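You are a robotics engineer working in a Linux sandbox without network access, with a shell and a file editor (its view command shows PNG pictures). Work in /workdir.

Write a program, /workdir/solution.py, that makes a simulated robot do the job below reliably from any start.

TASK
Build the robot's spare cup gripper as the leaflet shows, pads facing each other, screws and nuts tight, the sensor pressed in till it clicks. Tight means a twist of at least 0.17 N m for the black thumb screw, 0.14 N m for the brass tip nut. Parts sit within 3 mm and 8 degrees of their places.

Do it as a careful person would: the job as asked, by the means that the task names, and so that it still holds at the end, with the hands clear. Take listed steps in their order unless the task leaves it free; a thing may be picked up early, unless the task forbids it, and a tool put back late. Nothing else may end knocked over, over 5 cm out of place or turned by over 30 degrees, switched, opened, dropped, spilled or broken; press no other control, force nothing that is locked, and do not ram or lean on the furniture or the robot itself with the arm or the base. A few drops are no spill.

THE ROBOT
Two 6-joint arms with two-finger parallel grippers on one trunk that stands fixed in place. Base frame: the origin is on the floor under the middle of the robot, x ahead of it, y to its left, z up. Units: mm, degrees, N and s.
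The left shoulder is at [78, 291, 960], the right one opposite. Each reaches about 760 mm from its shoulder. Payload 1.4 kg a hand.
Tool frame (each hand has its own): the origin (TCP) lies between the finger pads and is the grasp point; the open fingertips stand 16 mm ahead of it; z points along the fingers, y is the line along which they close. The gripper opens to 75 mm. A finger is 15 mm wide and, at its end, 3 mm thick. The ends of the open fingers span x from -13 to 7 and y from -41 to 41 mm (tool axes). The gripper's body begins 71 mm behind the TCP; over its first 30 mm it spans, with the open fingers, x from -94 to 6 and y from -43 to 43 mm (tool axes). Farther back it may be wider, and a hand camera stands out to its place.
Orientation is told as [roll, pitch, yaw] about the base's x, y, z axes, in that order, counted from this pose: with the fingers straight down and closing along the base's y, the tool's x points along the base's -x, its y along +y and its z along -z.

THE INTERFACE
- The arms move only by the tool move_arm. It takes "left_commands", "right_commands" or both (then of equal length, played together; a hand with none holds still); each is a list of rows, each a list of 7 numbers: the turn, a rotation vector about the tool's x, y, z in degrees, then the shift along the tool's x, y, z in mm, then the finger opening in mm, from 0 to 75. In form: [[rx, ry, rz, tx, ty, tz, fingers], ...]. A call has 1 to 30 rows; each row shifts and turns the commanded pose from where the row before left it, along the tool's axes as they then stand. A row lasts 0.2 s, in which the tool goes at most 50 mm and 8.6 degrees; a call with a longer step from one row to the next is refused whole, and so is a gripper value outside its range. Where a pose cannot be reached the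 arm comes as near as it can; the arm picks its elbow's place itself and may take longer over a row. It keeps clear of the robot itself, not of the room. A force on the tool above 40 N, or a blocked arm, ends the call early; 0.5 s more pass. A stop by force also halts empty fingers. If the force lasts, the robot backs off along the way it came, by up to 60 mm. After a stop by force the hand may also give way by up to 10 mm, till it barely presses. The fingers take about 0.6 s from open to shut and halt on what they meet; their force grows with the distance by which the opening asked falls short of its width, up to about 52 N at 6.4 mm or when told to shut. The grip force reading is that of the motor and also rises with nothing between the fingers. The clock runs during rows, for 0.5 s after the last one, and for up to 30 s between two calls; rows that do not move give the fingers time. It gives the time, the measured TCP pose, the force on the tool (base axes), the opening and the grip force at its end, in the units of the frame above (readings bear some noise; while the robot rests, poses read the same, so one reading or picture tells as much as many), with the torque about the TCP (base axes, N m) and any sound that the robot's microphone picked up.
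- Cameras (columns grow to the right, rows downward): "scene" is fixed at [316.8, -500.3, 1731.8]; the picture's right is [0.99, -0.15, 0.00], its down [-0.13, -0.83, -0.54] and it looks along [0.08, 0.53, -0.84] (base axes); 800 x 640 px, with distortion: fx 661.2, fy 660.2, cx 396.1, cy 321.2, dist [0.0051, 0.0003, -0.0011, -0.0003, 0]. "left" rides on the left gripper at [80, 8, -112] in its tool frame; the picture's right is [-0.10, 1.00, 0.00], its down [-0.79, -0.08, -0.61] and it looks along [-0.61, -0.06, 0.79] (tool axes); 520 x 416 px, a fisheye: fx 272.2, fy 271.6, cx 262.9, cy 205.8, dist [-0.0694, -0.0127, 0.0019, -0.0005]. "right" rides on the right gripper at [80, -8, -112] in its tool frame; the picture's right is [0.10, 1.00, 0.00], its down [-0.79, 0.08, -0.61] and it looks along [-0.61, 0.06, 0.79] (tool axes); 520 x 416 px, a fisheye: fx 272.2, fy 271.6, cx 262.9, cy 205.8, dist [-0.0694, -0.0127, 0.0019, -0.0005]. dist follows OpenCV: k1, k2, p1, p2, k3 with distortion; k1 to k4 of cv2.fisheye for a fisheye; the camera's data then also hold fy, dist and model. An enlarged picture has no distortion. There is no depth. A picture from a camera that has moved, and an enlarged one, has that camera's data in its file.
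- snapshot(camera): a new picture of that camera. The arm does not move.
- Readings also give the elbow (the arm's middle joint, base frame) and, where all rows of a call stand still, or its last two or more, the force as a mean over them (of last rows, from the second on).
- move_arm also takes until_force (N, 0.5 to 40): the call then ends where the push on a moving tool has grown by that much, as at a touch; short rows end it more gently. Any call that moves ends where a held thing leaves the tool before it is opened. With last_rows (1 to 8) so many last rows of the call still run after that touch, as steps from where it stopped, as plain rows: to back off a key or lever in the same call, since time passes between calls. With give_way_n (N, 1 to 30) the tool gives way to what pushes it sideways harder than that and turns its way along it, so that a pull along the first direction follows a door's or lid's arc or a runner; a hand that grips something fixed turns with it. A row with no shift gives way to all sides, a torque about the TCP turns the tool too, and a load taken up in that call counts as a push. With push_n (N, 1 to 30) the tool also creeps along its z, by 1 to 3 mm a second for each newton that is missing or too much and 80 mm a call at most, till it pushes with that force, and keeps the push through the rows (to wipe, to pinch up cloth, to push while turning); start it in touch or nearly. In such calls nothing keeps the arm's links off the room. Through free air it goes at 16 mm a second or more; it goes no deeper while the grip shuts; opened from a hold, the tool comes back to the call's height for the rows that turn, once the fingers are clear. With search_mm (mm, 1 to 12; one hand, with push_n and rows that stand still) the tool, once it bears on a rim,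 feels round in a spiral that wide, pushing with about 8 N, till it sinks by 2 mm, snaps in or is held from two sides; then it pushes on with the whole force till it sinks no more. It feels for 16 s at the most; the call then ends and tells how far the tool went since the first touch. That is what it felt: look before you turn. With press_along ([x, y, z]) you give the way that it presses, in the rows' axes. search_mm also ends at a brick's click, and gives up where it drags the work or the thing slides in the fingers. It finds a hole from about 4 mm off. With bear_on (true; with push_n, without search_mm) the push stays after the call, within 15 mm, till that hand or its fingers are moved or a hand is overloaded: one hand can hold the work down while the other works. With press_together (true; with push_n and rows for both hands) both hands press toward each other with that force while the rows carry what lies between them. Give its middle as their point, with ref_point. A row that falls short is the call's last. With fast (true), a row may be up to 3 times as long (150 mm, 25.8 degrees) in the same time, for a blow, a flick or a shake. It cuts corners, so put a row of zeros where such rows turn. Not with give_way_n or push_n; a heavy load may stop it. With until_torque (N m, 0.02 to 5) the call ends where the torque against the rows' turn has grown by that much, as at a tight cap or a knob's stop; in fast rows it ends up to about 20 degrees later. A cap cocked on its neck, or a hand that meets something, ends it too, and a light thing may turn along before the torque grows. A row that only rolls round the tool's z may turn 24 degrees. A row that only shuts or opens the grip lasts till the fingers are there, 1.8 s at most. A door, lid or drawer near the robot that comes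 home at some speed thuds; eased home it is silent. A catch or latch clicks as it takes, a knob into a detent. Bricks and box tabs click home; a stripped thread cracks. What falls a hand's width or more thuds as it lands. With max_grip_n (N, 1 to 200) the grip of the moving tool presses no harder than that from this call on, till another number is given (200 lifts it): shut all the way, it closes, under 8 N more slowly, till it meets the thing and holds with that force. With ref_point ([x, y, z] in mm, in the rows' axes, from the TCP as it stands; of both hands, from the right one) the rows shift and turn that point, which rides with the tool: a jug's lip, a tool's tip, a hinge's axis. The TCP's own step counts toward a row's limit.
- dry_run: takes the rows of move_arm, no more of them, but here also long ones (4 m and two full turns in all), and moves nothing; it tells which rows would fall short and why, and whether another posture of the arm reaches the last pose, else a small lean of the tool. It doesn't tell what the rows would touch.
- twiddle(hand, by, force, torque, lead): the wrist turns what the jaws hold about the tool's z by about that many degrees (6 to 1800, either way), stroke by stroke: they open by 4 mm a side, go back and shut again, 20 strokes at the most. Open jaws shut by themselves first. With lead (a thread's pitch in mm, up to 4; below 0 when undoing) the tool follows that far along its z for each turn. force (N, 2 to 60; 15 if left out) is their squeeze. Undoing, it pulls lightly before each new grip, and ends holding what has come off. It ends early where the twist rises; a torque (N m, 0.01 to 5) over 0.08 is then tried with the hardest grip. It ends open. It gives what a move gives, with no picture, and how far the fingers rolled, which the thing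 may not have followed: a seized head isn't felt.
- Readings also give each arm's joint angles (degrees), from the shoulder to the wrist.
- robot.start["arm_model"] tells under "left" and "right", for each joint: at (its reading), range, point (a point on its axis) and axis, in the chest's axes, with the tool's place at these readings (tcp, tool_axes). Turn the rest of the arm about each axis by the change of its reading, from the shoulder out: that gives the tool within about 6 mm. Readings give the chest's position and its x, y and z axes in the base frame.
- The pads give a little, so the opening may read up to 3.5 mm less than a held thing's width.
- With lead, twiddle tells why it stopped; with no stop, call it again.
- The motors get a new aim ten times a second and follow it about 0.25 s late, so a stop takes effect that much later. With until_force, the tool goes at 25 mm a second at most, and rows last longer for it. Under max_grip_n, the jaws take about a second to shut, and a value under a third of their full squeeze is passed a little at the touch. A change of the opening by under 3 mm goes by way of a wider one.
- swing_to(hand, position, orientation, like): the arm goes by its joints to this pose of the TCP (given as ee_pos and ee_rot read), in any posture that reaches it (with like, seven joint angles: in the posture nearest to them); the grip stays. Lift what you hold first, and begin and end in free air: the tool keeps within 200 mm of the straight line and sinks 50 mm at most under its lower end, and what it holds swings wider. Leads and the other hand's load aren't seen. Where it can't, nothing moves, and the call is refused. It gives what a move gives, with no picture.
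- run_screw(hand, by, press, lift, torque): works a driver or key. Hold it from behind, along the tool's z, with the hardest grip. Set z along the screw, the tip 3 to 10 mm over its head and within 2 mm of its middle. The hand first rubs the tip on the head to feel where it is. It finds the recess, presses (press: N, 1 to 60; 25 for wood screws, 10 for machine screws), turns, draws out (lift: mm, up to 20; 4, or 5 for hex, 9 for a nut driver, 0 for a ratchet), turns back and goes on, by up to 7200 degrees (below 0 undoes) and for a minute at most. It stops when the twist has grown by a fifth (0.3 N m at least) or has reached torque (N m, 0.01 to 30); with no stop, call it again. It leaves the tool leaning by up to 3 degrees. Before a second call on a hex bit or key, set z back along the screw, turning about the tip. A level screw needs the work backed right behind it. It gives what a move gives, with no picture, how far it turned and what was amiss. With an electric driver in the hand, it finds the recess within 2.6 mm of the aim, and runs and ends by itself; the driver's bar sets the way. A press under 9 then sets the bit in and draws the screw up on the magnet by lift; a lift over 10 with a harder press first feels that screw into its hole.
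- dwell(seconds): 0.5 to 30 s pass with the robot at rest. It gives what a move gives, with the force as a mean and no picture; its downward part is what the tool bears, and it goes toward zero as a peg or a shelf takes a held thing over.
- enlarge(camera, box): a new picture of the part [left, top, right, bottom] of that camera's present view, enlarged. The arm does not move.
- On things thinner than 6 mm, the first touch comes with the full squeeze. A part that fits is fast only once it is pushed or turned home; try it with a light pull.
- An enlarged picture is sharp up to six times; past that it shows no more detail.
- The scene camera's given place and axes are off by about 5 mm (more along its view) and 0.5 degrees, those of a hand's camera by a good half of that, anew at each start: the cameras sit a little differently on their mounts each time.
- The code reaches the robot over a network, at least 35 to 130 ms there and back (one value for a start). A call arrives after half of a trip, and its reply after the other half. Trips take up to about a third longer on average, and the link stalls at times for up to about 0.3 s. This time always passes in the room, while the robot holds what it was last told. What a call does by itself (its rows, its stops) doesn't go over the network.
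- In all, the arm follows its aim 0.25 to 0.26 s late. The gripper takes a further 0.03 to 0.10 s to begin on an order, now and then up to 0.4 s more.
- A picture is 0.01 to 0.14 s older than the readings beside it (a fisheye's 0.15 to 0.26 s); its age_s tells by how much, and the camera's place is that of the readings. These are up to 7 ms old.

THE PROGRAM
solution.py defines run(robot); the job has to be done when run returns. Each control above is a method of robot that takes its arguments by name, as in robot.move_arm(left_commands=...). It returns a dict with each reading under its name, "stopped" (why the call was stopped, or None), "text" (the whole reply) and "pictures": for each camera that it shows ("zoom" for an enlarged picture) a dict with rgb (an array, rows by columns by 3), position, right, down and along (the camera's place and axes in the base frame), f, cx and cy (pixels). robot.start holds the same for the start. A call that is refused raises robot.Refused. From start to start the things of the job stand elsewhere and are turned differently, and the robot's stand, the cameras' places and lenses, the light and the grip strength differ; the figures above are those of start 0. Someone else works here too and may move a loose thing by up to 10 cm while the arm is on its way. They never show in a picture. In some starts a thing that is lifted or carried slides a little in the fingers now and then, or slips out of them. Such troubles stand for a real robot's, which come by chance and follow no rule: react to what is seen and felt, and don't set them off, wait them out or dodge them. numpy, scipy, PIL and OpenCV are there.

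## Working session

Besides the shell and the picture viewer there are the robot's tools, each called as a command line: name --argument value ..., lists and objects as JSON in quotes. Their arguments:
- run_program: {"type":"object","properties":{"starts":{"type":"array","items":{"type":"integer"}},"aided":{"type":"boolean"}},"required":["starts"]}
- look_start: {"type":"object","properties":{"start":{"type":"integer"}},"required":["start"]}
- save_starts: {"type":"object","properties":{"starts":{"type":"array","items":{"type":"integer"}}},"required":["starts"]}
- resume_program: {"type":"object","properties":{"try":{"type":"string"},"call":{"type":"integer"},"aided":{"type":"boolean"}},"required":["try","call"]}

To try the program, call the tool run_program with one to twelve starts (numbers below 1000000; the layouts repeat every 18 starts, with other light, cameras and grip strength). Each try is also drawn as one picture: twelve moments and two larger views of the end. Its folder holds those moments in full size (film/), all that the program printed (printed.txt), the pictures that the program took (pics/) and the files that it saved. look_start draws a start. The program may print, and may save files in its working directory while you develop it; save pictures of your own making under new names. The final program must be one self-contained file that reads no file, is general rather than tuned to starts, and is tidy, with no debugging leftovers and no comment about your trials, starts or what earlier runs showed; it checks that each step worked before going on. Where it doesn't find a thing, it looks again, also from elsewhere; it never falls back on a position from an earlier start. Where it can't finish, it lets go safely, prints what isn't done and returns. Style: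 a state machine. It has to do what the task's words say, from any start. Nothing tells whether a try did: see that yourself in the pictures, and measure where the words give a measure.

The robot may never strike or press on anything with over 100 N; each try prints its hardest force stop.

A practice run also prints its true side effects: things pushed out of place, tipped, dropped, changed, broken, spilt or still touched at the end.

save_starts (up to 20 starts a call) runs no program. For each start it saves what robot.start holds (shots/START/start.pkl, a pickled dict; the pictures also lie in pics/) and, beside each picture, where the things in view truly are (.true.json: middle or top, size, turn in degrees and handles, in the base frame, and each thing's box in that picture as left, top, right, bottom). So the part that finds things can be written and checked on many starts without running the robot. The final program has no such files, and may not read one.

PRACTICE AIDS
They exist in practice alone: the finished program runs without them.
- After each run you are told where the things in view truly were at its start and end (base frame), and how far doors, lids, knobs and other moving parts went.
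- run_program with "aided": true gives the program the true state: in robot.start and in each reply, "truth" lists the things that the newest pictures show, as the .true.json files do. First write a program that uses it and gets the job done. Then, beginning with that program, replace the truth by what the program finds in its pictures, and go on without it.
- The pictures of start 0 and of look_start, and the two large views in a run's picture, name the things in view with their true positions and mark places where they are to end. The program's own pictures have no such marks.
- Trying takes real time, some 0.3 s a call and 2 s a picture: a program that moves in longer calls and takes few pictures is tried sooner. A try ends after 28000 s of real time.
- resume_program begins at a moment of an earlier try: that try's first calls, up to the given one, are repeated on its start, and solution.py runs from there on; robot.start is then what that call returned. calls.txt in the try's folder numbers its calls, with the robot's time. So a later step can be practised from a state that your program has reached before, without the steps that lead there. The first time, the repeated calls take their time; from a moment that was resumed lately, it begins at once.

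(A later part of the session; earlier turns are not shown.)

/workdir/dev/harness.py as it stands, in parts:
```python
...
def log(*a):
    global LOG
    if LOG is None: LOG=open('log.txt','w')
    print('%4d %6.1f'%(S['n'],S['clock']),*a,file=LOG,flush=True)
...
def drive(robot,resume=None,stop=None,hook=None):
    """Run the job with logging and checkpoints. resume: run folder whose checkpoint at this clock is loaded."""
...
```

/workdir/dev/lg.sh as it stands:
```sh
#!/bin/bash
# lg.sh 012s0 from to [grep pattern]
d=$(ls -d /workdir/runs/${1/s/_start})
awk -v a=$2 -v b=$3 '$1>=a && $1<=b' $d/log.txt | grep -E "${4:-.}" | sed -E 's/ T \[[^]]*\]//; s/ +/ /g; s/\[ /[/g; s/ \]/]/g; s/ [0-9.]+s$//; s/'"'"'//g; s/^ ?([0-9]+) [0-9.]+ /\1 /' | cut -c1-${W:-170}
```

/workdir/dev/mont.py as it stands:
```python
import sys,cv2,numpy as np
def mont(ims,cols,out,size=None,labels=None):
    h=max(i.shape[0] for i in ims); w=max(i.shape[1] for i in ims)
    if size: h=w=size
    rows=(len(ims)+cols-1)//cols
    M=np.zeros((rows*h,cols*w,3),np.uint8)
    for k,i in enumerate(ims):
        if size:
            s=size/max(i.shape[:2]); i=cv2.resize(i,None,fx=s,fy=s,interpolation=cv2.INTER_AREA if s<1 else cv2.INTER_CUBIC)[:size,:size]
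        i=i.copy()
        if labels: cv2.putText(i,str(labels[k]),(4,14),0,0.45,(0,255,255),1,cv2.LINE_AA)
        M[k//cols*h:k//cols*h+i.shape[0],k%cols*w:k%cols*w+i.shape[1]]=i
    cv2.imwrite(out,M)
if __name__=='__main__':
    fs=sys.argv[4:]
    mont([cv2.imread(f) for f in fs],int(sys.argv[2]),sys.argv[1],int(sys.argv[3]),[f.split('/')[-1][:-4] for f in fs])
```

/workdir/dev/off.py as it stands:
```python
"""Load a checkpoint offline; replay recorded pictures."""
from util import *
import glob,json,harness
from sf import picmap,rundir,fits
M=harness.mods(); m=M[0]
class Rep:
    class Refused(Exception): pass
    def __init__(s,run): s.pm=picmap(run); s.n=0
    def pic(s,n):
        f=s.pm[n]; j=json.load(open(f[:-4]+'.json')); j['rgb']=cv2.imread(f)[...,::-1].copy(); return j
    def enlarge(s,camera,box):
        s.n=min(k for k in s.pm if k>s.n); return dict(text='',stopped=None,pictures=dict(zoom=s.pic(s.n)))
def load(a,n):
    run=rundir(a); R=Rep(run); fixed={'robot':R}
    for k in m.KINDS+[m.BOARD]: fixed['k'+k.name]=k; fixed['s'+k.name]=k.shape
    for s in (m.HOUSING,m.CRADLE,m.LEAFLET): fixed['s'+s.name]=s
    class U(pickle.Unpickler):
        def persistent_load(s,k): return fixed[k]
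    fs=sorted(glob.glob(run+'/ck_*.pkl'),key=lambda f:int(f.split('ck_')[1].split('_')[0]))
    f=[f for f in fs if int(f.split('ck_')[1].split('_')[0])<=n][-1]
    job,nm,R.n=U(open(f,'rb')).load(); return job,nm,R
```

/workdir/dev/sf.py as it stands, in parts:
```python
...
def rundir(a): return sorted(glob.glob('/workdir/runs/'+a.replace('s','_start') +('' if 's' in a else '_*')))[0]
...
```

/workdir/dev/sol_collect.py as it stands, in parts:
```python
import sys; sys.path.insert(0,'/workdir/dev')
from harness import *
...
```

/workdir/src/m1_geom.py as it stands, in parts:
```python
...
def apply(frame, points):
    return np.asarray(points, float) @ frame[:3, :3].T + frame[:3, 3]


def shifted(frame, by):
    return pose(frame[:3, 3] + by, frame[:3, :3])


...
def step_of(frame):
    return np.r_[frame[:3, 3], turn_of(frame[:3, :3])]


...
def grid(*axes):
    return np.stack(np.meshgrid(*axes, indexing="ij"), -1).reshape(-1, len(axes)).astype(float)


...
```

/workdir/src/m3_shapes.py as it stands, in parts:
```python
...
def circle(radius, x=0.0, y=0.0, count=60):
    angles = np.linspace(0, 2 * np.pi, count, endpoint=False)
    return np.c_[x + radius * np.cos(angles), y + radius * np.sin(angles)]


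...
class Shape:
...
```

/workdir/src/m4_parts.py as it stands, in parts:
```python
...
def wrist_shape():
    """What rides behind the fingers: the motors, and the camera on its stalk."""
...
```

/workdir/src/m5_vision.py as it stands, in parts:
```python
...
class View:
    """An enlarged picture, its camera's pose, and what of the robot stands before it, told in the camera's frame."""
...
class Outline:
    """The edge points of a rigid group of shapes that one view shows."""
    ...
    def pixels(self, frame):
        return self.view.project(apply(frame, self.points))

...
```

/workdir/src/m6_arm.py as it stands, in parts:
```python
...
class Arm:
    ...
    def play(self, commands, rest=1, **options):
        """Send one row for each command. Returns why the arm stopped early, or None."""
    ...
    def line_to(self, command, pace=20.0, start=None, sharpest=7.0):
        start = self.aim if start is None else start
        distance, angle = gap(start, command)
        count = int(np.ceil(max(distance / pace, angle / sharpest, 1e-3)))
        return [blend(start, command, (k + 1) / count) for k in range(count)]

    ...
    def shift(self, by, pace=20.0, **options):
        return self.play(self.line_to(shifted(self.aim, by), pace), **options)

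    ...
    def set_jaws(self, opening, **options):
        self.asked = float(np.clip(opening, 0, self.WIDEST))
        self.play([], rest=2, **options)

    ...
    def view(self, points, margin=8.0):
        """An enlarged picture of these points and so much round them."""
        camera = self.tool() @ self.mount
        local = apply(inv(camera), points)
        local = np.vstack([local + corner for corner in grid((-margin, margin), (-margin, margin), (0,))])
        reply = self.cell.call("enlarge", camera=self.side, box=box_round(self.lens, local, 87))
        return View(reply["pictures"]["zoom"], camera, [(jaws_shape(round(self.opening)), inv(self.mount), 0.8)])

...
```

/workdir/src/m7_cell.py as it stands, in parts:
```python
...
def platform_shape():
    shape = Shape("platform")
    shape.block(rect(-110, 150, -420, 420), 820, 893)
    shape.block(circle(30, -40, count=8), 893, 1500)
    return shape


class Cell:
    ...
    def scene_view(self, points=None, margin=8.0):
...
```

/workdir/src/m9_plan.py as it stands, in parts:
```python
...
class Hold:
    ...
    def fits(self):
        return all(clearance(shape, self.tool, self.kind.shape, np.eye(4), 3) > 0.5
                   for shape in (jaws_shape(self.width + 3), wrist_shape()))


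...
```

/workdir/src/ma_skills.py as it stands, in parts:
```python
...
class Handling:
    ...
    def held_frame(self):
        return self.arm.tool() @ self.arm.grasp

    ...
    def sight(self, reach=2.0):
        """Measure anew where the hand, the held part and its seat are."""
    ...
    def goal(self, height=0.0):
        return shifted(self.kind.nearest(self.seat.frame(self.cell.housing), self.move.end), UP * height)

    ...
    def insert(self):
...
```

```bash
cd /workdir; W=150 dev/lg.sh 015s0 0 500 "PLAN|DIP|SEATED|SUNK|SETB|astray|topped" | head -40
```

```text
46 PLAN pinion left cost 2.2 lean 20.0 True
73 astray [0.17 -0.24 0.61 -0.34 -0.62 0.09]
88 DIP 0 9 [0.82 -1.34 5.1] [-0.33 -0.28 -0.05] [-1. 0.7 1.4]
89 SUNK [1.12 0.34 -1.04] [-0.2 -1. 5.7]
93 SEATED pinion 0.74 [0.29 0.22 0.39 -0.05 -0.05 0.]
93 PLAN jaw rack left cost 0.5 lean 20.0 True
101 astray [-0.42 -0.49 -0.43 -0.42 0.93 0.28]
120 DIP 0 10 [-0.3 -1.43 8.28] [0.06 -0.06 -0.25] [-0.6 0.2 0.8]
134 DIP 1 10 [0.16 -0.02 7.96] [1.72 0.18 -1.14] [2. -1.6 6.2]
135 SUNK [1.91 -5.41 3.22] [2. -2.4 6.2]
139 SEATED jaw rack 0.65 [2.68 -1.5 0.18 0. 0.13 1.11]
139 PLAN jaw rack left cost 2.2 lean 30.0 True
151 astray [0.2 0.29 1.14 -0.82 -0.3 0.35]
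174 DIP 0 10 [0.25 -0.16 6.68] [-0.14 -0.22 0.01] [0. -0.5 0.1]
175 SUNK [0.12 0.16 -0.31] [-0.5 0.4 1.]
179 SEATED jaw rack 0.59 [0.46 -0.03 0.01 0.13 -0.04 0.51]
179 PLAN dowel left cost 0.8 lean 8.537736562175269e-07 True
189 astray [0.77 1.57 0.58 0.4 -0.13 -0.01]
207 DIP 0 10 [0.81 -5.09 13.95] [-25.6 5.8 -0.08] [2.6 1.3 9.1]
229 DIP 1 10 [23.25 15.81 50.5] [26.43 -11.01 0.05] [1.3 0.9 28.7]
239 l 9 call2<steer [481.1 248.4 859.5] F [-1.2 -0.6 11.7] op 4.6 52.1 stops so far: 1, the hardest at 42 N | stopped in row 9 (left hand): the force 
251 DIP 2 10 [-0.01 17. 18.58] [7.27 0.21 -1.43] [-1.9 0.7 17.4]
273 DIP 3 10 [1.56 14.75 19.59] [6.17 -0.32 -1.21] [-1. 1.4 14.8]
295 DIP 4 10 [2.8 14.48 19.83] [6.11 -0.95 -1.1] [-3.5 3.9 11.1]
317 DIP 5 10 [3.92 14.03 19.61] [6.03 -0.88 -1.22] [-2.2 4.2 12.]
339 DIP 6 10 [4.32 14.25 19.75] [6.37 -1.19 -1.44] [-2.8 3.5 12.1]
361 DIP 7 10 [3.37 14.35 19.79] [6.18 -1.08 -1.26] [0.8 0.6 14.4]
383 DIP 8 10 [3.04 13.83 19.82] [6.33 -0.91 -1.43] [1. 0.7 14.8]
405 DIP 9 10 [3.31 13.89 19.62] [6.11 -0.94 -1.09] [-3.4 2.4 12.7]
427 DIP 10 10 [2.85 13.59 19.82] [6.22 -0.94 -1.42] [-0.6 -0.4 12.8]
449 DIP 11 10 [3.12 13.41 19.59] [6.31 -0.57 -1.23] [-3.2 2.3 12.7]
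471 DIP 12 10 [2.31 13.21 19.55] [6.37 -0.76 -1.48] [-3.5 2.7 14.]
493 DIP 13 10 [1.78 14.51 19.12] [6.3 -0.64 -1.42] [-2.8 1.9 14.2]
494 SETBACK the dowel does not go in
```

View /workdir/runs/015_start104/film.png

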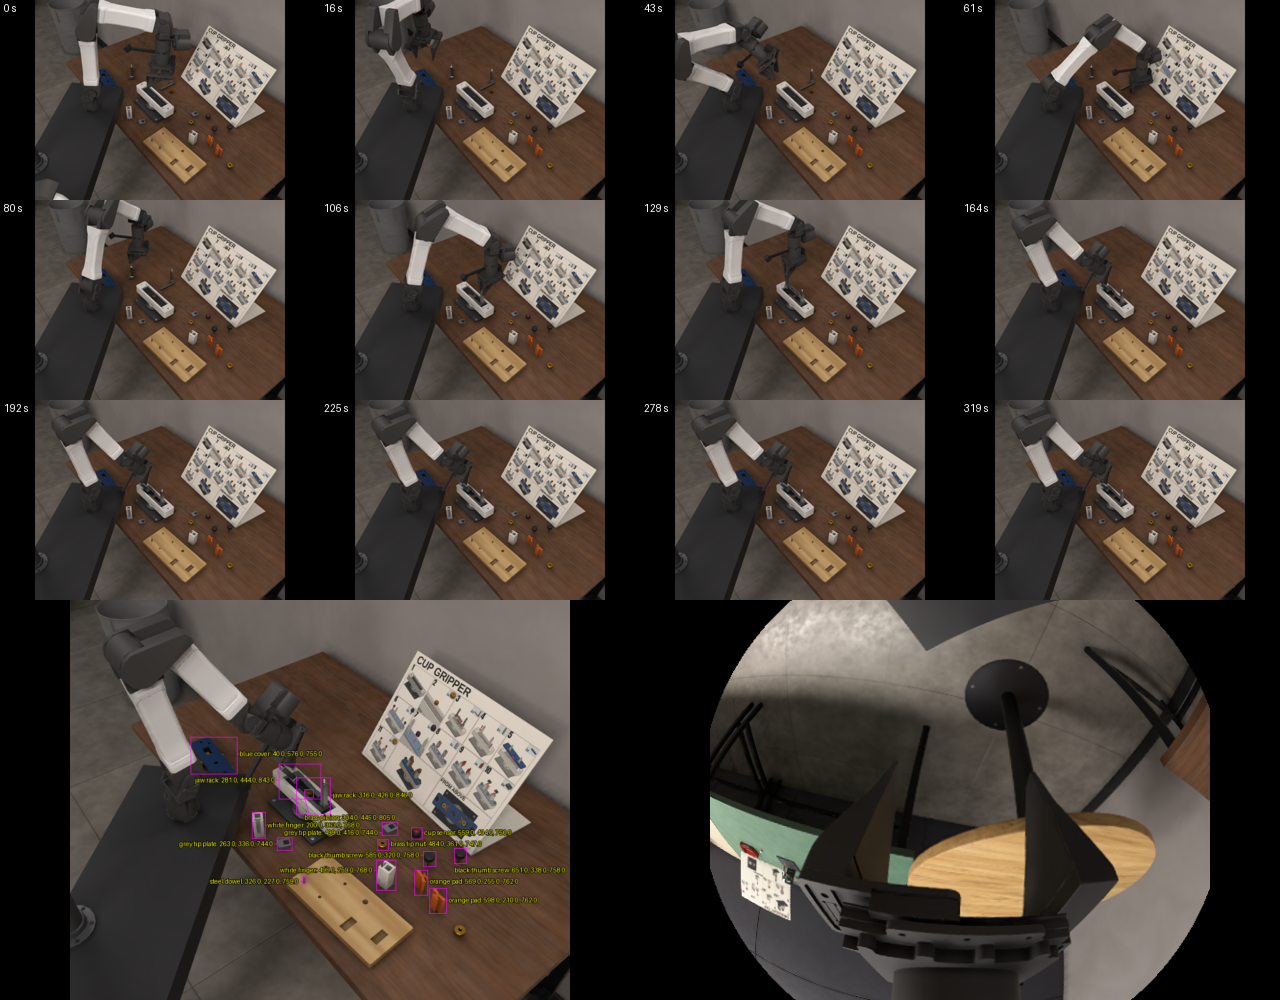

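```bash
cd /workdir; W=170 dev/lg.sh 015s104 143 176 | sed 's/call2<//'; python dev/sf.py 015s104 4 400 149 150 154 155 165 166 174 175
```

```text
143 fit housing sight_work<sw2 [(l, 142)] score 0.88 n 321 d [-0.41 2.87 0.04 0.12 -0.03 0.2]
143 fit jaw rack sight_held<sight [(l, 142), (s, 143)] score 0.57 n 850 d [-0.06 0.84 0.79 0.49 0.24 -0.21]
143 grasp change [-0.35 0.05 -0.79 -0.52 -0.17 0.21]
144 l 3 steer [261.6 496. 886.8] F [0.3 0.2 1.3] op 11.2 59.1 
145 l 1 steer [260. 494.8 887.1] F [1.4 0.7 -0.4] op 11.2 59.5 
147 fit housing sight_work<sw2 [(l, 146)] score 0.90 n 285 d [-1. -1.1 0.21 0.04 0.02 -0.08]
147 fit jaw rack sight_held<sight [(l, 146), (s, 147)] score 0.53 n 839 d [-0.55 -0.45 0.18 -0.21 0.16 0.22]
147 grasp change [0.42 0.11 -0.18 0.03 0.26 -0.23]
147 align [-0.17 -0.09 12.68] [-0.28 0.3 0.33]
148 l 6 steer [259.8 493.9 881.5] F [0.9 3.1 9.2] op 11.2 58.6 {until_force: 16} 
150 fit housing sight_work<sw2 [(l, 149)] score 0.90 n 307 d [1.57 -0.73 -1.01 0.04 0.01 -0.22]
150 fit jaw rack sight_held<sight [(l, 149), (s, 150)] score 0.61 n 842 d [1.31 -0.4 -0.18 -0.46 -0.84 -0.05]
150 grasp change [-0.34 -0.19 0.19 0.92 -0.27 0.04]
150 DIP 0 10 [-0.52 -0.58 7.81] [-0.59 -0.77 0.1] [0.9 3.1 9.2]
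151 l 5 steer [259.2 493.2 878.6] F [-3.6 4.1 22.] op 11.3 58.9 {until_force: 16} 
151 SUNK [-1.88 -0.68 4.91] [-3.6 4.1 22.]
151 STATE let_go jaw rack real 188
152 l 2 set_jaws [262.1 493.8 871.9] F [0.2 0.2 1.] op 18.4 0.1 
153 l 11 release [263. 494.9 923.] F [0.2 -0.3 -1.] op 18.4 0.0 
155 fit housing sight_work<sw2 [(l, 154)] score 0.80 n 461 d [-1.11 0.48 1.04 0.05 -0.06 0.1]
155 fit jaw rack let_go<enter [(l, 154), (s, 155)] score 0.48 n 634 d [1.46 -0.09 -3.02 -0.68 0.08 -0.47]
155 SEATED jaw rack 0.48 [1.09 0.97 -3.02 -0.53 -0.43 -0.47]
155 STATE choose real 193
155 PLAN dowel left cost 0.5 lean 1.2074182791366184e-06 True
155 STATE pick dowel real 193
156 l 16 swing [363.6 189.8 803.5] F [-0.4 -0.2 1.7] op 18.4 0.0 
157 fit dowel refit<recognise [(l, 157)] score 0.94 n 89 d [-1.3 -0.77 0.33 -0.06 0.02 -0.04]
158 l 1 steer [361.5 189.3 793.2] F [-0.7 0.6 0.8] op 18.4 0.0 
159 l 1 steer [362.3 188.8 780.7] F [0.6 0.2 1.] op 18.4 0.1 
160 fit dowel refit<pick [(l, 160)] score 0.95 n 104 d [1.39 -0.88 -2.63 0.03 -0.11 -0.08]
161 l 1 steer [363.5 187.7 773.9] F [-1.1 -0.2 1.1] op 18.4 0.1 
161 astray [0.09 -0.26 -0.31 0.16 -0.09 -0.04]
162 l 2 set_jaws [364.1 186.7 773.6] F [1. 0.5 3.5] op 4.7 59.1 {max_grip_n: 200} 
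163 l 7 pick [364.5 187.4 807.8] F [1.6 -1. -1.7] op 4.7 59.2 
163 STATE insert dowel real 201
164 l 24 swing [252. 526.7 857.6] F [-0.7 -0.6 -0.2] op 4.7 58.6 
166 fit housing sight_work<sw2 [(l, 165)] score 0.92 n 338 d [0.18 1.27 -0.12 0. -0.18 0.01]
166 fit dowel sight_held<sight [(l, 165), (s, 166)] score 0.63 n 10 d [-0.32 -0.6 0.17 -1.29 0.74 0.01]
166 grasp change [0.14 -0.02 -0.16 0.02 1.49 0.]
167 l 4 steer [253.4 527.2 845.] F [0.1 0.9 -0.4] op 4.7 59.6 
168 l 1 steer [253. 528.3 844.6] F [0.6 1.2 -0.6] op 4.7 59.0 
169 l 1 steer [252.3 526.7 843.5] F [0.5 -0.2 0.1] op 4.7 59.7 
171 fit housing sight_work<sw2 [(l, 170)] score 0.91 n 309 d [-0.74 -0.07 0.08 0.02 0.03 -0.04]
171 fit dowel sight_held<sight [(l, 170), (s, 171)] score 0.63 n 10 d [-0.11 0.02 0.01 -0.07 0.16 -0.02]
171 grasp change [-0.01 0.06 -0.01 -0.1 0.14 0.02]
171 align [0.79 -0.68 12.1] [-0.1 0.14 -0.17]
172 l 1 steer [251.6 527.4 842.9] F [2.2 1. -0.3] op 4.7 59.0 
173 l 5 steer [251.6 528.2 837.4] F [-1.3 -1.1 1.8] op 4.7 58.6 {until_force: 16} 
175 fit housing sight_work<sw2 [(l, 174)] score 0.91 n 305 d [-0.11 0.47 -0.63 0.05 0.01 0.03]
175 fit dowel sight_held<sight [(l, 174), (s, 175)] score 0.00 n 0 d [0. 0. 0. 0. 0. 0.]
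175 fit dowel sight_held<sight [(l, 174), (s, 175)] score 0.40 n 12 d [2.25 4.15 4.52 -1.31 0.81 -0.03]
175 grasp change [-5.32 0.12 -4.08 -0.04 31.54 0.02]
175 DIP 0 10 [-2.51 -4.24 13.84] [-27.05 15.85 -0.06] [-1.3 -1.1 1.8]
176 l 5 steer [247.1 517. 840.8] F [-0.1 -0.8 2.3] op 4.7 58.5 
```

View /workdir/view/m.png

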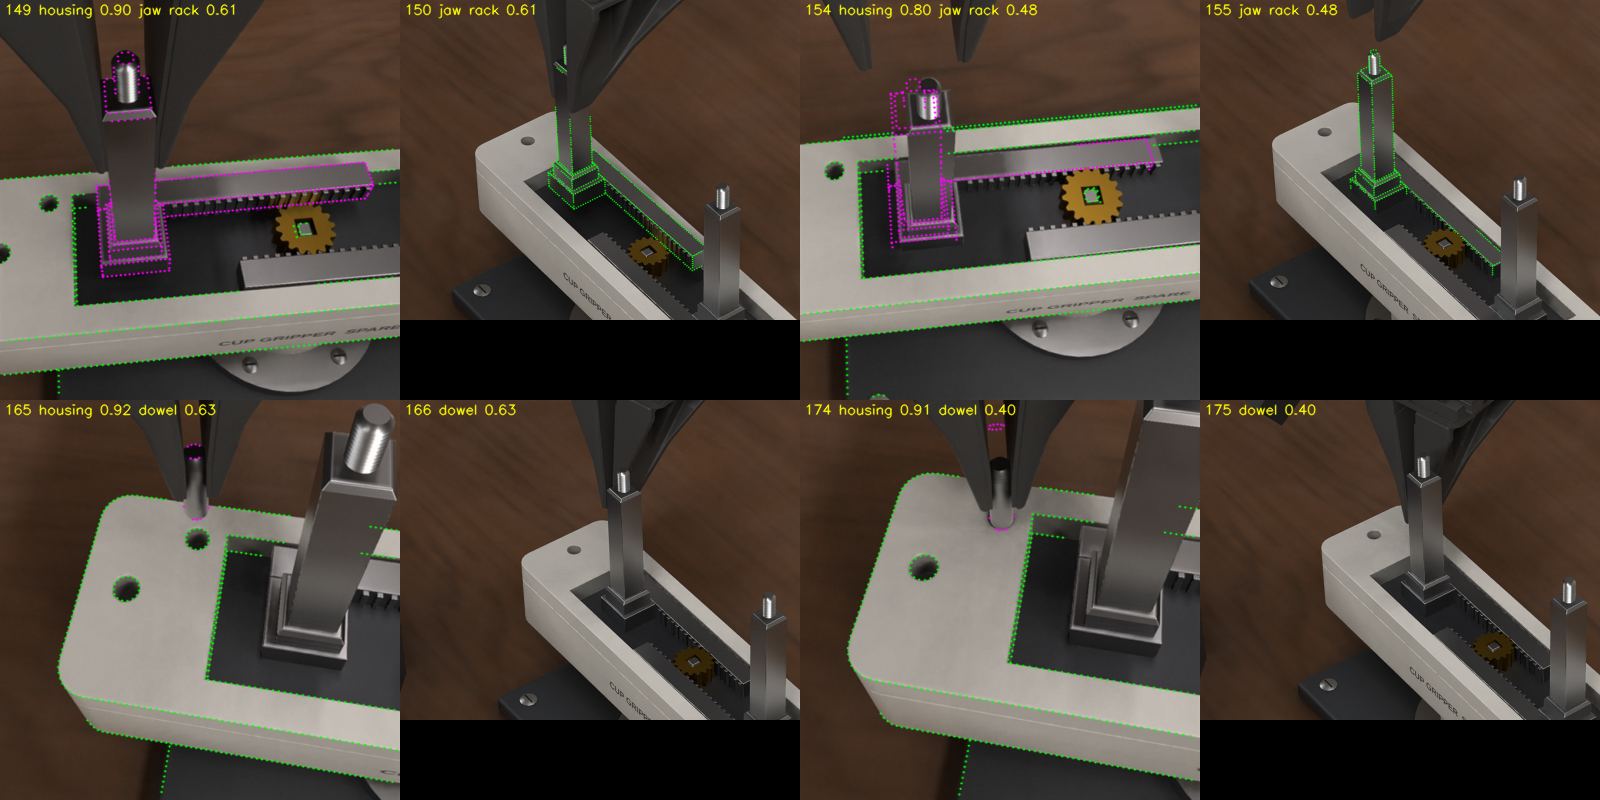

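```bash
cd /workdir; cat >> dev/off.py <<'E'
SH={k.name:k.shape for k in m.KINDS+[m.BOARD]}; SH.update({s.name:s for s in (m.HOUSING,m.CRADLE,m.LEAFLET,m.platform_shape(),m.wrist_shape())})
def refit_data(a,n,name=None):
    """The recorded fits that use picture n: views, group, start frame, slack, blockers, result."""
    run=rundir(a); R=Rep(run); out=[]
    for r in fits(run):
        if any(v['n']==n for v in r['views']) and name in (None,r['name']): out.append(revive(r,R))
    return out
def revive(r,R):
    V=[]
    for v in r['views']:
        sc=[]
        for nm,p,g,b in v['screens']:
            if b is None: s=SH[nm]
            else: s=m.Shape(nm); s.blocks=b
            sc.append((s,p,g))
        V.append(m.View(R.pic(v['n']),v['camera'],sc)); V[-1].n=v['n']
    return dict(r,views=V,group=[(SH[s],p) for s,p in r['group']],blockers=[(SH[s],p,g) for s,p,g in r['blockers']])
def over(v,group,frame,blockers=(),im=None,col=(0,255,0),sp=6,z=1):
    im=cv2.resize(v.rgb[...,::-1],None,fx=z,fy=z,interpolation=cv2.INTER_CUBIC) if im is None else im
    for p in m.Outline(v,group,frame,blockers,sp).pixels(frame): cv2.circle(im,tuple(int(((c+.5)*z-.5)*16) for c in p),14,col,-1,cv2.LINE_AA,4)
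    return im
def up(im): return np.ascontiguousarray(im[::-1,::-1]) if im.shape[0]==im.shape[1] else im
E
cat > dev/d_b.py <<'E'
from off import *
r=refit_data('015s104',154,'housing')[0]; V=r['views']; print(V[0].f,V[0].centre)
print('prior sd',np.sqrt(np.diag(np.linalg.inv(r['slack']))))
F=m.fit(V,r['group'],r['frame'],m.FREE,r['blockers'],(12,6,3)); print(F.score,m.step_of(m.inv(r['start'])@F.frame))
mont([up(over(V[0],r['group'],f,r['blockers'],z=1.5)) for f in (r['frame'],F.frame)],2,'view/m.png',None,'ab')
E
python dev/d_b.py
```

```text
872.4 [354.7 529.2]
prior sd [1.7  1.4  0.63 0.23 0.26 0.35]
0.798195499432192 [1.14 0.46 1.11 0.73 0.08 0.01]
```

View /workdir/view/m.png

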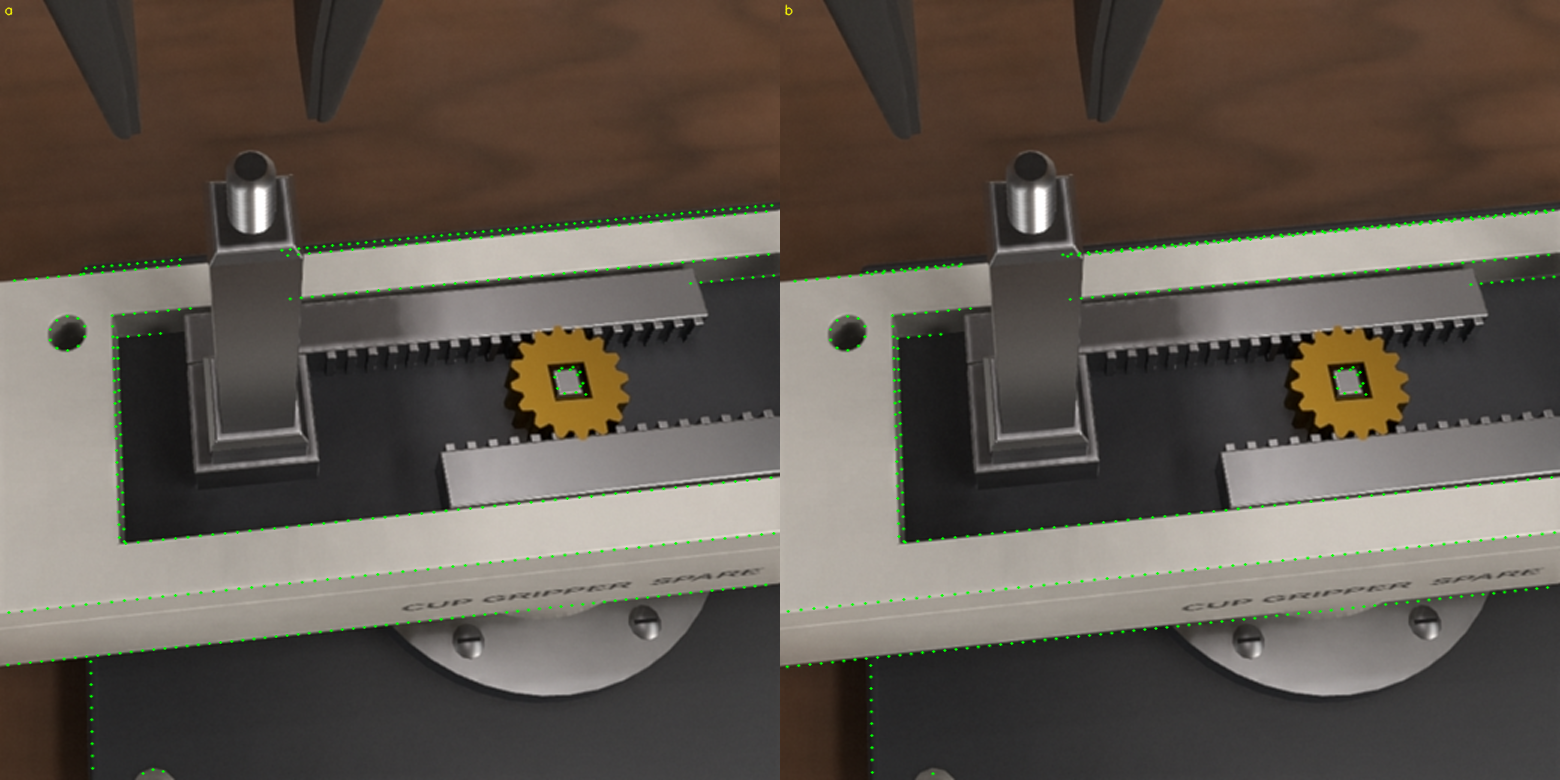

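```bash
cd /workdir; cat > solution.py <<'E'
import sys; sys.path.insert(0,'/workdir/dev')
from harness import *
def exp(job,m):
    cell=job.cell; h=job.handling; arm=h.arm; R=h.goal()[:3,:3]
    def rep(tag):
        h.sight(); T=cell.robot.last.get('truth')
        log('EXP',tag,m.step_of(m.inv(h.goal())@h.held_frame()),'F',arm.force@R,[(t['middle'] if 'middle' in t else t,t.get('turn')) for t in T if 'rack' in t['name'] or 'pinion' in t['name']] if tag=='0' else '')
        pickle.dump((tag,T),open('tr.pkl','ab'))
    rep('0'); a0=arm.aim.copy()
    for tag,d in [('down5',(0,0,-4)),('down10',(0,0,-9)),('up',(0,0,3.5)),('y+',(0,5,3.5)),('y++',(0,12,3.5)),('y-',(0,-5,3.5)),('y--',(0,-12,3.5)),('mid',(0,1,3.5)),('x+',(5,0,3.5)),('x++',(10,0,3.5)),('x+++',(15,0,3.5)),('x-',(-5,0,3.5)),('x--',(-10,0,3.5))]:
        arm.play(arm.line_to(m.shifted(a0,R@d),2),rest=2); rep(tag)
def run(robot): drive(robot,resume=('015_start104',125),hook=exp)
E
```

```text
(no output)
```

resume_program --try "015_start104" --call 125 --aided true

```text
start 104: the program ran to its end; ended at 136 s after 41 calls; force stops 0; side effects: gripper rack0 is still touched; picture: runs/016_start104/film.png
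truly, at the start (base frame, mm): brass pinion middle [375.0, 558.0, 745.0], turned 25.0 degrees; blue cover middle [40.0, 576.0, 755.0], turned -51.0 degrees; jaw rack middle [152.0, 675.0, 786.0], turned -91.0 degrees; steel dowel middle [326.0, 227.0, 759.0], turned -41.0 degrees; white finger middle [200.0, 363.0, 768.0], turned 106.0 degrees; orange pad middle [569.0, 255.0, 762.0], turned 23.0 degrees; grey tip plate middle [499.0, 416.0, 744.0], turned 36.0 degrees; jaw rack middle [345.0, 603.0, 786.0], turned 45.0 degrees; steel dowel middle [364.0, 194.0, 759.0], turned -41.0 degrees; white finger middle [495.0, 259.0, 768.0], turned -36.0 degrees; orange pad middle [598.0, 210.0, 762.0], turned -143.0 degrees; grey tip plate middle [263.0, 336.0, 744.0], turned 22.0 degrees; cup sensor middle [559.0, 404.0, 750.0], turned 53.0 degrees; black thumb screw middle [585.0, 320.0, 758.0], turned -54.0 degrees; brass tip nut middle [484.0, 361.0, 747.0], turned -48.0 degrees; black thumb screw middle [651.0, 338.0, 758.0], turned 101.0 degrees
truly, at the end (base frame, mm): brass pinion middle [304.0, 445.0, 805.0], turned 45.0 degrees; blue cover middle [40.0, 576.0, 755.0], turned -51.0 degrees; jaw rack middle [323.0, 420.0, 847.0], turned -46.0 degrees; steel dowel middle [326.0, 227.0, 759.0], turned -41.0 degrees; white finger middle [200.0, 363.0, 768.0], turned 106.0 degrees; orange pad middle [569.0, 255.0, 762.0], turned 23.0 degrees; grey tip plate middle [499.0, 416.0, 744.0], turned 36.0 degrees; jaw rack middle [345.0, 603.0, 786.0], turned 45.0 degrees; steel dowel middle [364.0, 194.0, 759.0], turned -41.0 degrees; white finger middle [495.0, 259.0, 768.0], turned -36.0 degrees; orange pad middle [598.0, 210.0, 762.0], turned -143.0 degrees;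 grey tip plate middle [263.0, 336.0, 744.0], turned 22.0 degrees; cup sensor middle [559.0, 404.0, 750.0], turned 53.0 degrees; black thumb screw middle [585.0, 320.0, 758.0], turned -54.0 degrees; brass tip nut middle [484.0, 361.0, 747.0], turned -48.0 degrees; black thumb screw middle [651.0, 338.0, 758.0], turned 101.0 degrees
seated 1 real 108
```

```bash
cd /workdir; W=100 dev/lg.sh 016s104 0 500 EXP; python - <<'E'
import pickle
f=open('/workdir/runs/016_start104/tr.pkl','rb')
k=0
while True:
    try: tag,T=pickle.load(f)
    except EOFError: break
    if not k: print(T[0]); k=1
    print(tag,[[v for kk,v in t.items() if kk not in('name','size','box','boxes','size_mm')] for t in T if t['name'] in('jaw rack','brass pinion')][:2])
E
```

```text
127 EXP 0 [0.29 -0.57 -0.01 -0.1 -0.14 -0.1] F [1.06 1.07 5.] [({name: brass pinion, centre: [304.0,
130 EXP down5 [0.15 -0.45 -0.11 -0.06 0.12 -0.22] F [-0.2 -2.62 16.9] 
133 EXP down10 [0.04 -0.16 0.01 -0.03 0.09 -0.33] F [0.29 -2.26 24.5] 
136 EXP up [-0.1 -0.59 0.31 -0.19 0.26 -0.23] F [1.19 2.62 0.3] 
139 EXP y+ [0.03 0.22 0.03 -0.55 0.1 -0.25] F [0.08 -2.76 2.2] 
142 EXP y++ [-0.12 0.11 0.64 -1.9 0.2 -0.43] F [-0.2 -3.89 5.3] 
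145 EXP y- [-0.35 -0.72 0.26 0.64 -0.06 -0.04] F [0.27 2.83 -0.9] 
148 EXP y-- [-0.77 -0.85 1.31 1.8 -0.12 0.19] F [0.62 4.32 -1.3] 
151 EXP mid [-0.66 -0.49 -0.16 0.08 0.3 -0.09] F [-0.41 -2.41 3.] 
154 EXP x+ [1.31 -0.26 -0.1 -0.01 0.19 0.41] F [-2.82 -1.85 1.2] 
157 EXP x++ [5.5 0.35 0.06 0. 0.33 0.09] F [-3.39 -1.85 4.1] 
160 EXP x+++ [10.87 0.35 -0.08 0.16 0.22 0.09] F [-1.19 -1.91 1.1] 
163 EXP x- [-4.06 -0.29 0.79 -0.18 0.18 -0.45] F [1.05 2.06 -0.7] 
166 EXP x-- [-9.09 -0.04 0.55 -0.14 0.28 -0.58] F [1.05 2.76 -1.] 
{'name': 'brass pinion', 'centre': [304.0, 446.0, 805.0], 'size': [19.0, 19.0, 9.0], 'yaw': 45.0, 'tilt': 0, 'foot_top_z': [800.0, 809.0]}
0 [[[304.0, 446.0, 805.0], 45.0, 0, [800.0, 809.0]], [[317.0, 426.0, 847.0], -45.0, 0, [800.0, 894.0]]]
down5 [[[304.0, 446.0, 805.0], 45.0, 0, [800.0, 809.0]], [[317.0, 426.0, 847.0], -45.0, 0, [800.0, 893.0]]]
down10 [[[304.0, 446.0, 805.0], 45.0, 0, [800.0, 809.0]], [[317.0, 426.0, 846.0], -45.0, 0, [800.0, 893.0]]]
up [[[304.0, 446.0, 805.0], 45.0, 0, [800.0, 809.0]], [[317.0, 426.0, 847.0], -45.0, 0, [800.0, 894.0]]]
y+ [[[304.0, 446.0, 805.0], 45.0, 0, [800.0, 809.0]], [[316.0, 426.0, 847.0], -46.0, 1, [800.0, 893.0]]]
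y++ [[[304.0, 446.0, 805.0], 45.0, 0, [800.0, 809.0]], [[316.0, 425.0, 847.0], -46.0, 2, [800.0, 894.0]]]
y- [[[304.0, 446.0, 805.0], 45.0, 0, [800.0, 810.0]], [[318.0, 426.0, 847.0], -45.0, 1, [800.0, 894.0]]]
y-- [[[304.0, 445.0, 805.0], 45.0, 1, [800.0, 810.0]], [[319.0, 427.0, 848.0], -45.0, 2, [801.0, 895.0]]]
mid [[[304.0, 445.0, 805.0], 45.0, 0, [800.0, 809.0]], [[317.0, 426.0, 846.0], -45.0, 0, [800.0, 893.0]]]
x+ [[[304.0, 445.0, 805.0], 45.0, 0, [800.0, 809.0]], [[316.0, 427.0, 846.0], -45.0, 0, [800.0, 893.0]]]
x++ [[[304.0, 445.0, 805.0], 45.0, 0, [800.0, 809.0]], [[312.0, 430.0, 847.0], -45.0, 0, [800.0, 893.0]]]
x+++ [[[304.0, 445.0, 805.0], 45.0, 0, [800.0, 809.0]], [[309.0, 433.0, 846.0], -45.0, 0, [800.0, 893.0]]]
x- [[[304.0, 445.0, 805.0], 45.0, 0, [800.0, 809.0]], [[320.0, 423.0, 847.0], -46.0, 0, [801.0, 894.0]]]
x-- [[[304.0, 445.0, 805.0], 45.0, 0, [800.0, 809.0]], [[323.0, 420.0, 847.0], -46.0, 0, [800.0, 894.0]]]
```

```bash
cd /workdir; cat > solution.py <<'E'
import sys; sys.path.insert(0,'/workdir/dev')
from harness import *
def exp(job,m):
    cell=job.cell; h=job.handling; arm=h.arm; R=h.goal()[:3,:3]
    def rep(tag):
        P=m.apply(cell.housing,m.grid((-80,30),(-25,25),(-10,5))) if m.apply(m.inv(cell.housing),h.goal()[:3,3])[0]<0 else m.apply(cell.housing,m.grid((80,-30),(-25,25),(-10,5)))
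        arm.view(P,0); cell.scene_view(P,0); T=cell.robot.last.get('truth')
        log('EXP',tag,'F',arm.force@R,[(t['centre'],t['yaw'],t['tilt'],t['foot_top_z']) for t in T if 'rack' in t['name'] or 'pinion' in t['name']])
    rep('0'); arm.set_jaws(18); rep('open'); arm.shift(m.UP*50,6); rep('up')
def run(robot): drive(robot,resume=('015_start104',151),hook=exp)
E
```

```text
(no output)
```

resume_program --try "015_start104" --call 151 --aided true

```text
start 104: the program ran to its end; ended at 139 s after 8 calls; force stops 0; side effects: none; picture: runs/017_start104/film.png
truly, at the start (base frame, mm): brass pinion middle [375.0, 558.0, 745.0], turned 25.0 degrees; blue cover middle [40.0, 576.0, 755.0], turned -51.0 degrees; jaw rack middle [152.0, 675.0, 786.0], turned -91.0 degrees; steel dowel middle [326.0, 227.0, 759.0], turned -41.0 degrees; white finger middle [200.0, 363.0, 768.0], turned 106.0 degrees; orange pad middle [569.0, 255.0, 762.0], turned 23.0 degrees; grey tip plate middle [499.0, 416.0, 744.0], turned 36.0 degrees; jaw rack middle [345.0, 603.0, 786.0], turned 45.0 degrees; steel dowel middle [364.0, 194.0, 759.0], turned -41.0 degrees; white finger middle [495.0, 259.0, 768.0], turned -36.0 degrees; orange pad middle [598.0, 210.0, 762.0], turned -143.0 degrees; grey tip plate middle [263.0, 336.0, 744.0], turned 22.0 degrees; cup sensor middle [559.0, 404.0, 750.0], turned 53.0 degrees; black thumb screw middle [585.0, 320.0, 758.0], turned -54.0 degrees; brass tip nut middle [484.0, 361.0, 747.0], turned -48.0 degrees; black thumb screw middle [651.0, 338.0, 758.0], turned 101.0 degrees
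truly, at the end (base frame, mm): brass pinion middle [304.0, 445.0, 805.0], turned 44.0 degrees; blue cover middle [40.0, 576.0, 755.0], turned -51.0 degrees; jaw rack middle [317.0, 427.0, 846.0], turned -45.0 degrees; steel dowel middle [326.0, 227.0, 759.0], turned -41.0 degrees; white finger middle [200.0, 363.0, 768.0], turned 106.0 degrees; orange pad middle [569.0, 255.0, 762.0], turned 23.0 degrees; grey tip plate middle [499.0, 416.0, 744.0], turned 36.0 degrees; jaw rack middle [294.0, 462.0, 846.0], turned 136.0 degrees; steel dowel middle [364.0, 194.0, 759.0], turned -41.0 degrees; white finger middle [495.0, 259.0, 768.0], turned -36.0 degrees; orange pad middle [598.0, 210.0, 762.0], turned -143.0 degrees; grey tip plate middle [263.0, 336.0, 744.0], turned 22.0 degrees; cup sensor middle [559.0, 404.0, 750.0], turned 53.0 degrees; black thumb screw middle [585.0, 320.0, 758.0], turned -54.0 degrees; brass tip nut middle [484.0, 361.0, 747.0], turned -48.0 degrees; black thumb screw middle [651.0, 338.0, 758.0], turned 101.0 degrees
seated 2 real 29
```

```bash
cd /workdir; W=300 dev/lg.sh 017s104 0 500 EXP; ls runs/017_start104/pics | head -20; tail -3 runs/017_start104/calls.txt; python dev/sf.py 017s104 2 700 r152 r153 r155 r156
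```

```text
153 EXP 0 F [-5.45 0.33 22.] [([304.0, 445.0, 805.0], 44.0, 4, [800.0, 810.0]), ([317.0, 427.0, 846.0], -45.0, 0, [800.0, 893.0]), ([290.0, 465.0, 854.0], 135.0, 2, [806.0, 903.0])]
156 EXP open F [0.5 -2.33 -0.1] [([304.0, 445.0, 805.0], 44.0, 0, [800.0, 809.0]), ([317.0, 427.0, 846.0], -45.0, 0, [800.0, 893.0]), ([294.0, 462.0, 846.0], 136.0, 0, [800.0, 893.0])]
159 EXP up F [0. 0. -0.6] [([304.0, 445.0, 805.0], 44.0, 0, [800.0, 809.0]), ([317.0, 427.0, 846.0], -45.0, 0, [800.0, 893.0]), ([294.0, 462.0, 846.0], 136.0, 0, [800.0, 893.0])]
175_zoom.json
175_zoom.png
176_zoom.json
176_zoom.png
178_zoom.json
178_zoom.png
179_zoom.json
179_zoom.png
181_zoom.json
181_zoom.png
182_zoom.json
182_zoom.png
157 139.1 s move_arm
158 139.1 s enlarge
159 139.2 s enlarge
```

View /workdir/view/m.png

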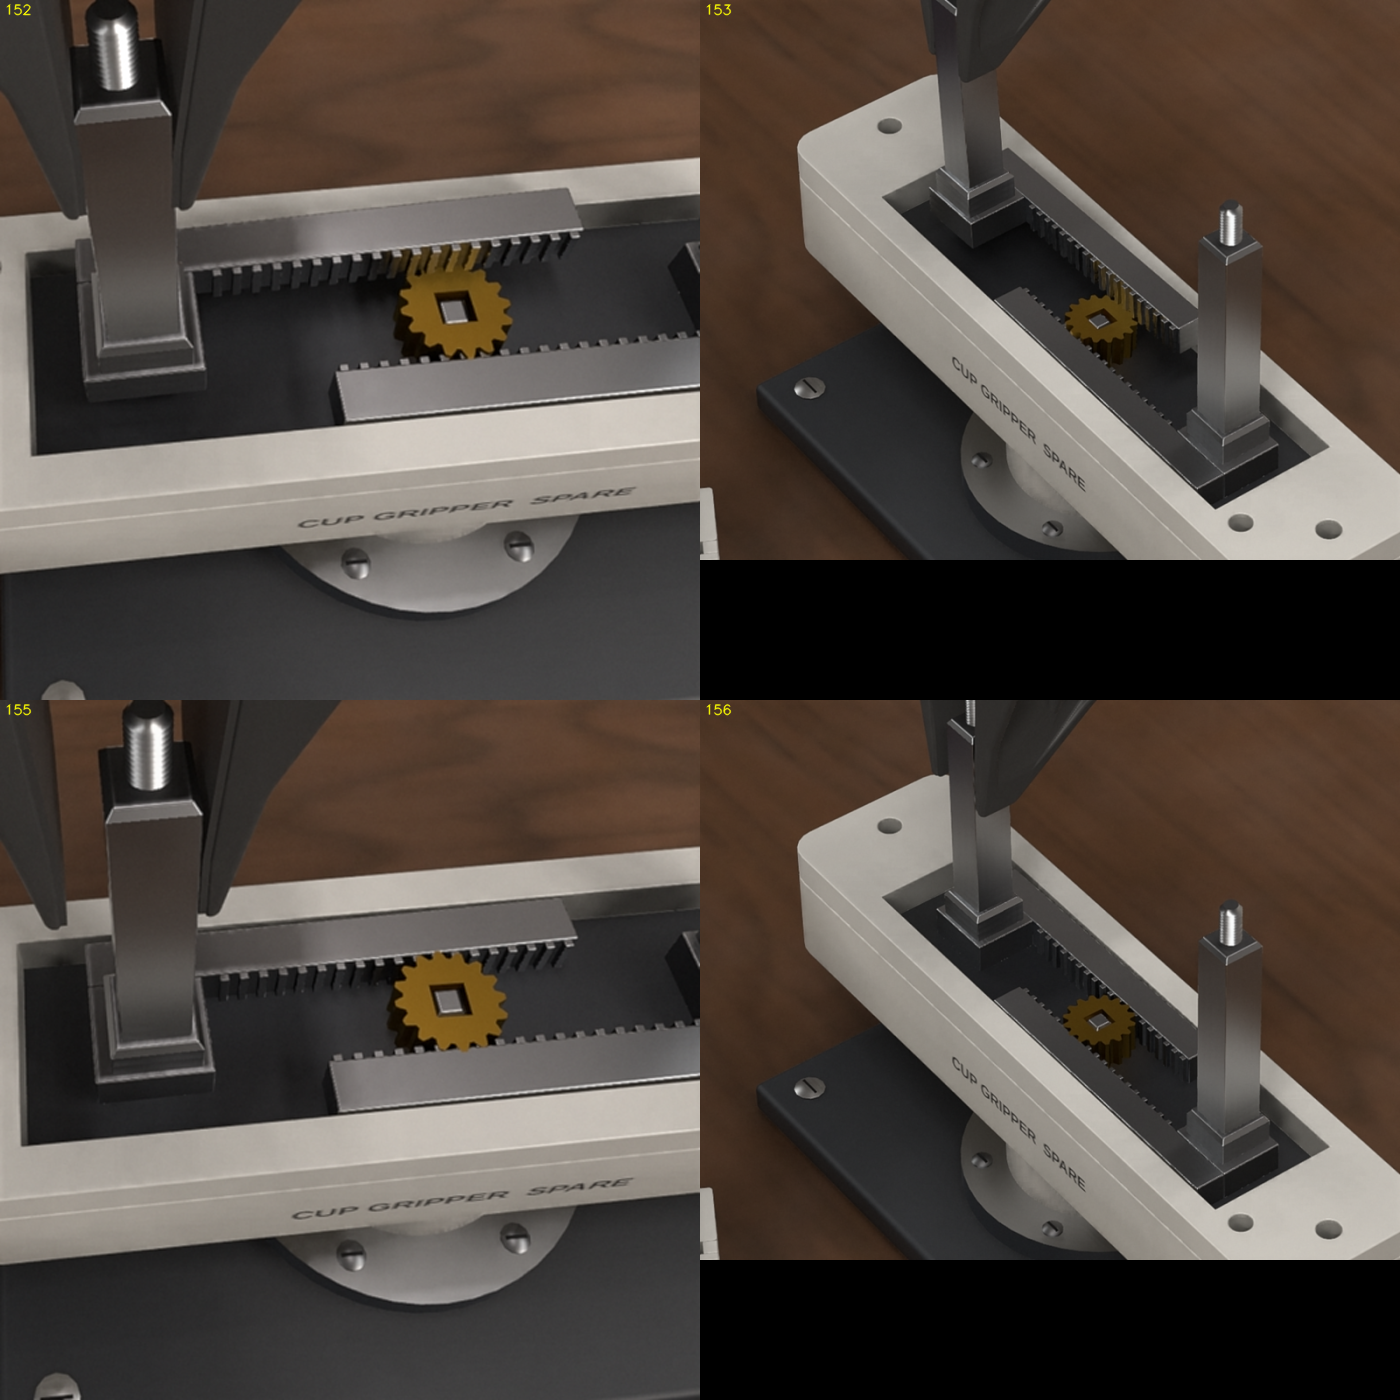

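```bash
cd /workdir; cat > dev/d_bl.py <<'E'
from util import *
for run in sys.argv[1:]:
  L=[l.split() for l in open('runs/%s/q.txt'%run)]
  for p in (0,.05,.1,.15,.2,.25):
    t=0; prev=None; X=[]; F=0
    for l in L:
        v=np.array(l[3:],float)
        if l[2]!='left': continue
        if l[0]=='m': t=np.clip(t,v[0]-p,v[0]+p); F=abs(v[14]); continue
        h=np.radians(v[0]); tang=np.array([-np.sin(h),np.cos(h),0]); rad=np.array([np.cos(h),np.sin(h),0])
        cur=(v[:6],t,v[12:15],F,v[6:12]-v[:6])
        if prev and np.abs(prev[0]-cur[0]).max()<5 and max(F,prev[3])<2.5:
            X.append(np.r_[(t-v[0])-(prev[1]-prev[0][0]),cur[4]-prev[4],v[:6]-prev[0]])
        prev=cur
    X=np.array(X); print(run,p,len(X),'j1 resid',(X[:,1]-X[:,0]).std().round(3),X[:,1:7].std(0) if p==0 else '', [np.corrcoef(X[:,1+j],X[:,7+j])[0,1].round(2) for j in range(6)] if p==0 else '')
E
python dev/d_bl.py 015_start104 015_start0
```

```text
015_start104 0 58 j1 resid 0.056 [0.06 0.06 0.06 0.1  0.06 0.05] [np.float64(-0.24), np.float64(0.31), np.float64(-0.47), np.float64(-0.4), np.float64(-0.6), np.float64(-0.37)]
015_start104 0.05 58 j1 resid 0.053  
015_start104 0.1 58 j1 resid 0.056  
015_start104 0.15 58 j1 resid 0.056  
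015_start104 0.2 58 j1 resid 0.056  
015_start104 0.25 58 j1 resid 0.056  
015_start0 0 13 j1 resid 0.11 [0.11 0.14 0.41 0.32 0.07 0.09] [np.float64(-0.13), np.float64(0.37), np.float64(-0.07), np.float64(-0.18), np.float64(-0.19), np.float64(0.08)]
015_start0 0.05 13 j1 resid 0.112  
015_start0 0.1 13 j1 resid 0.103  
015_start0 0.15 13 j1 resid 0.091  
015_start0 0.2 13 j1 resid 0.118  
015_start0 0.25 13 j1 resid 0.155  
```

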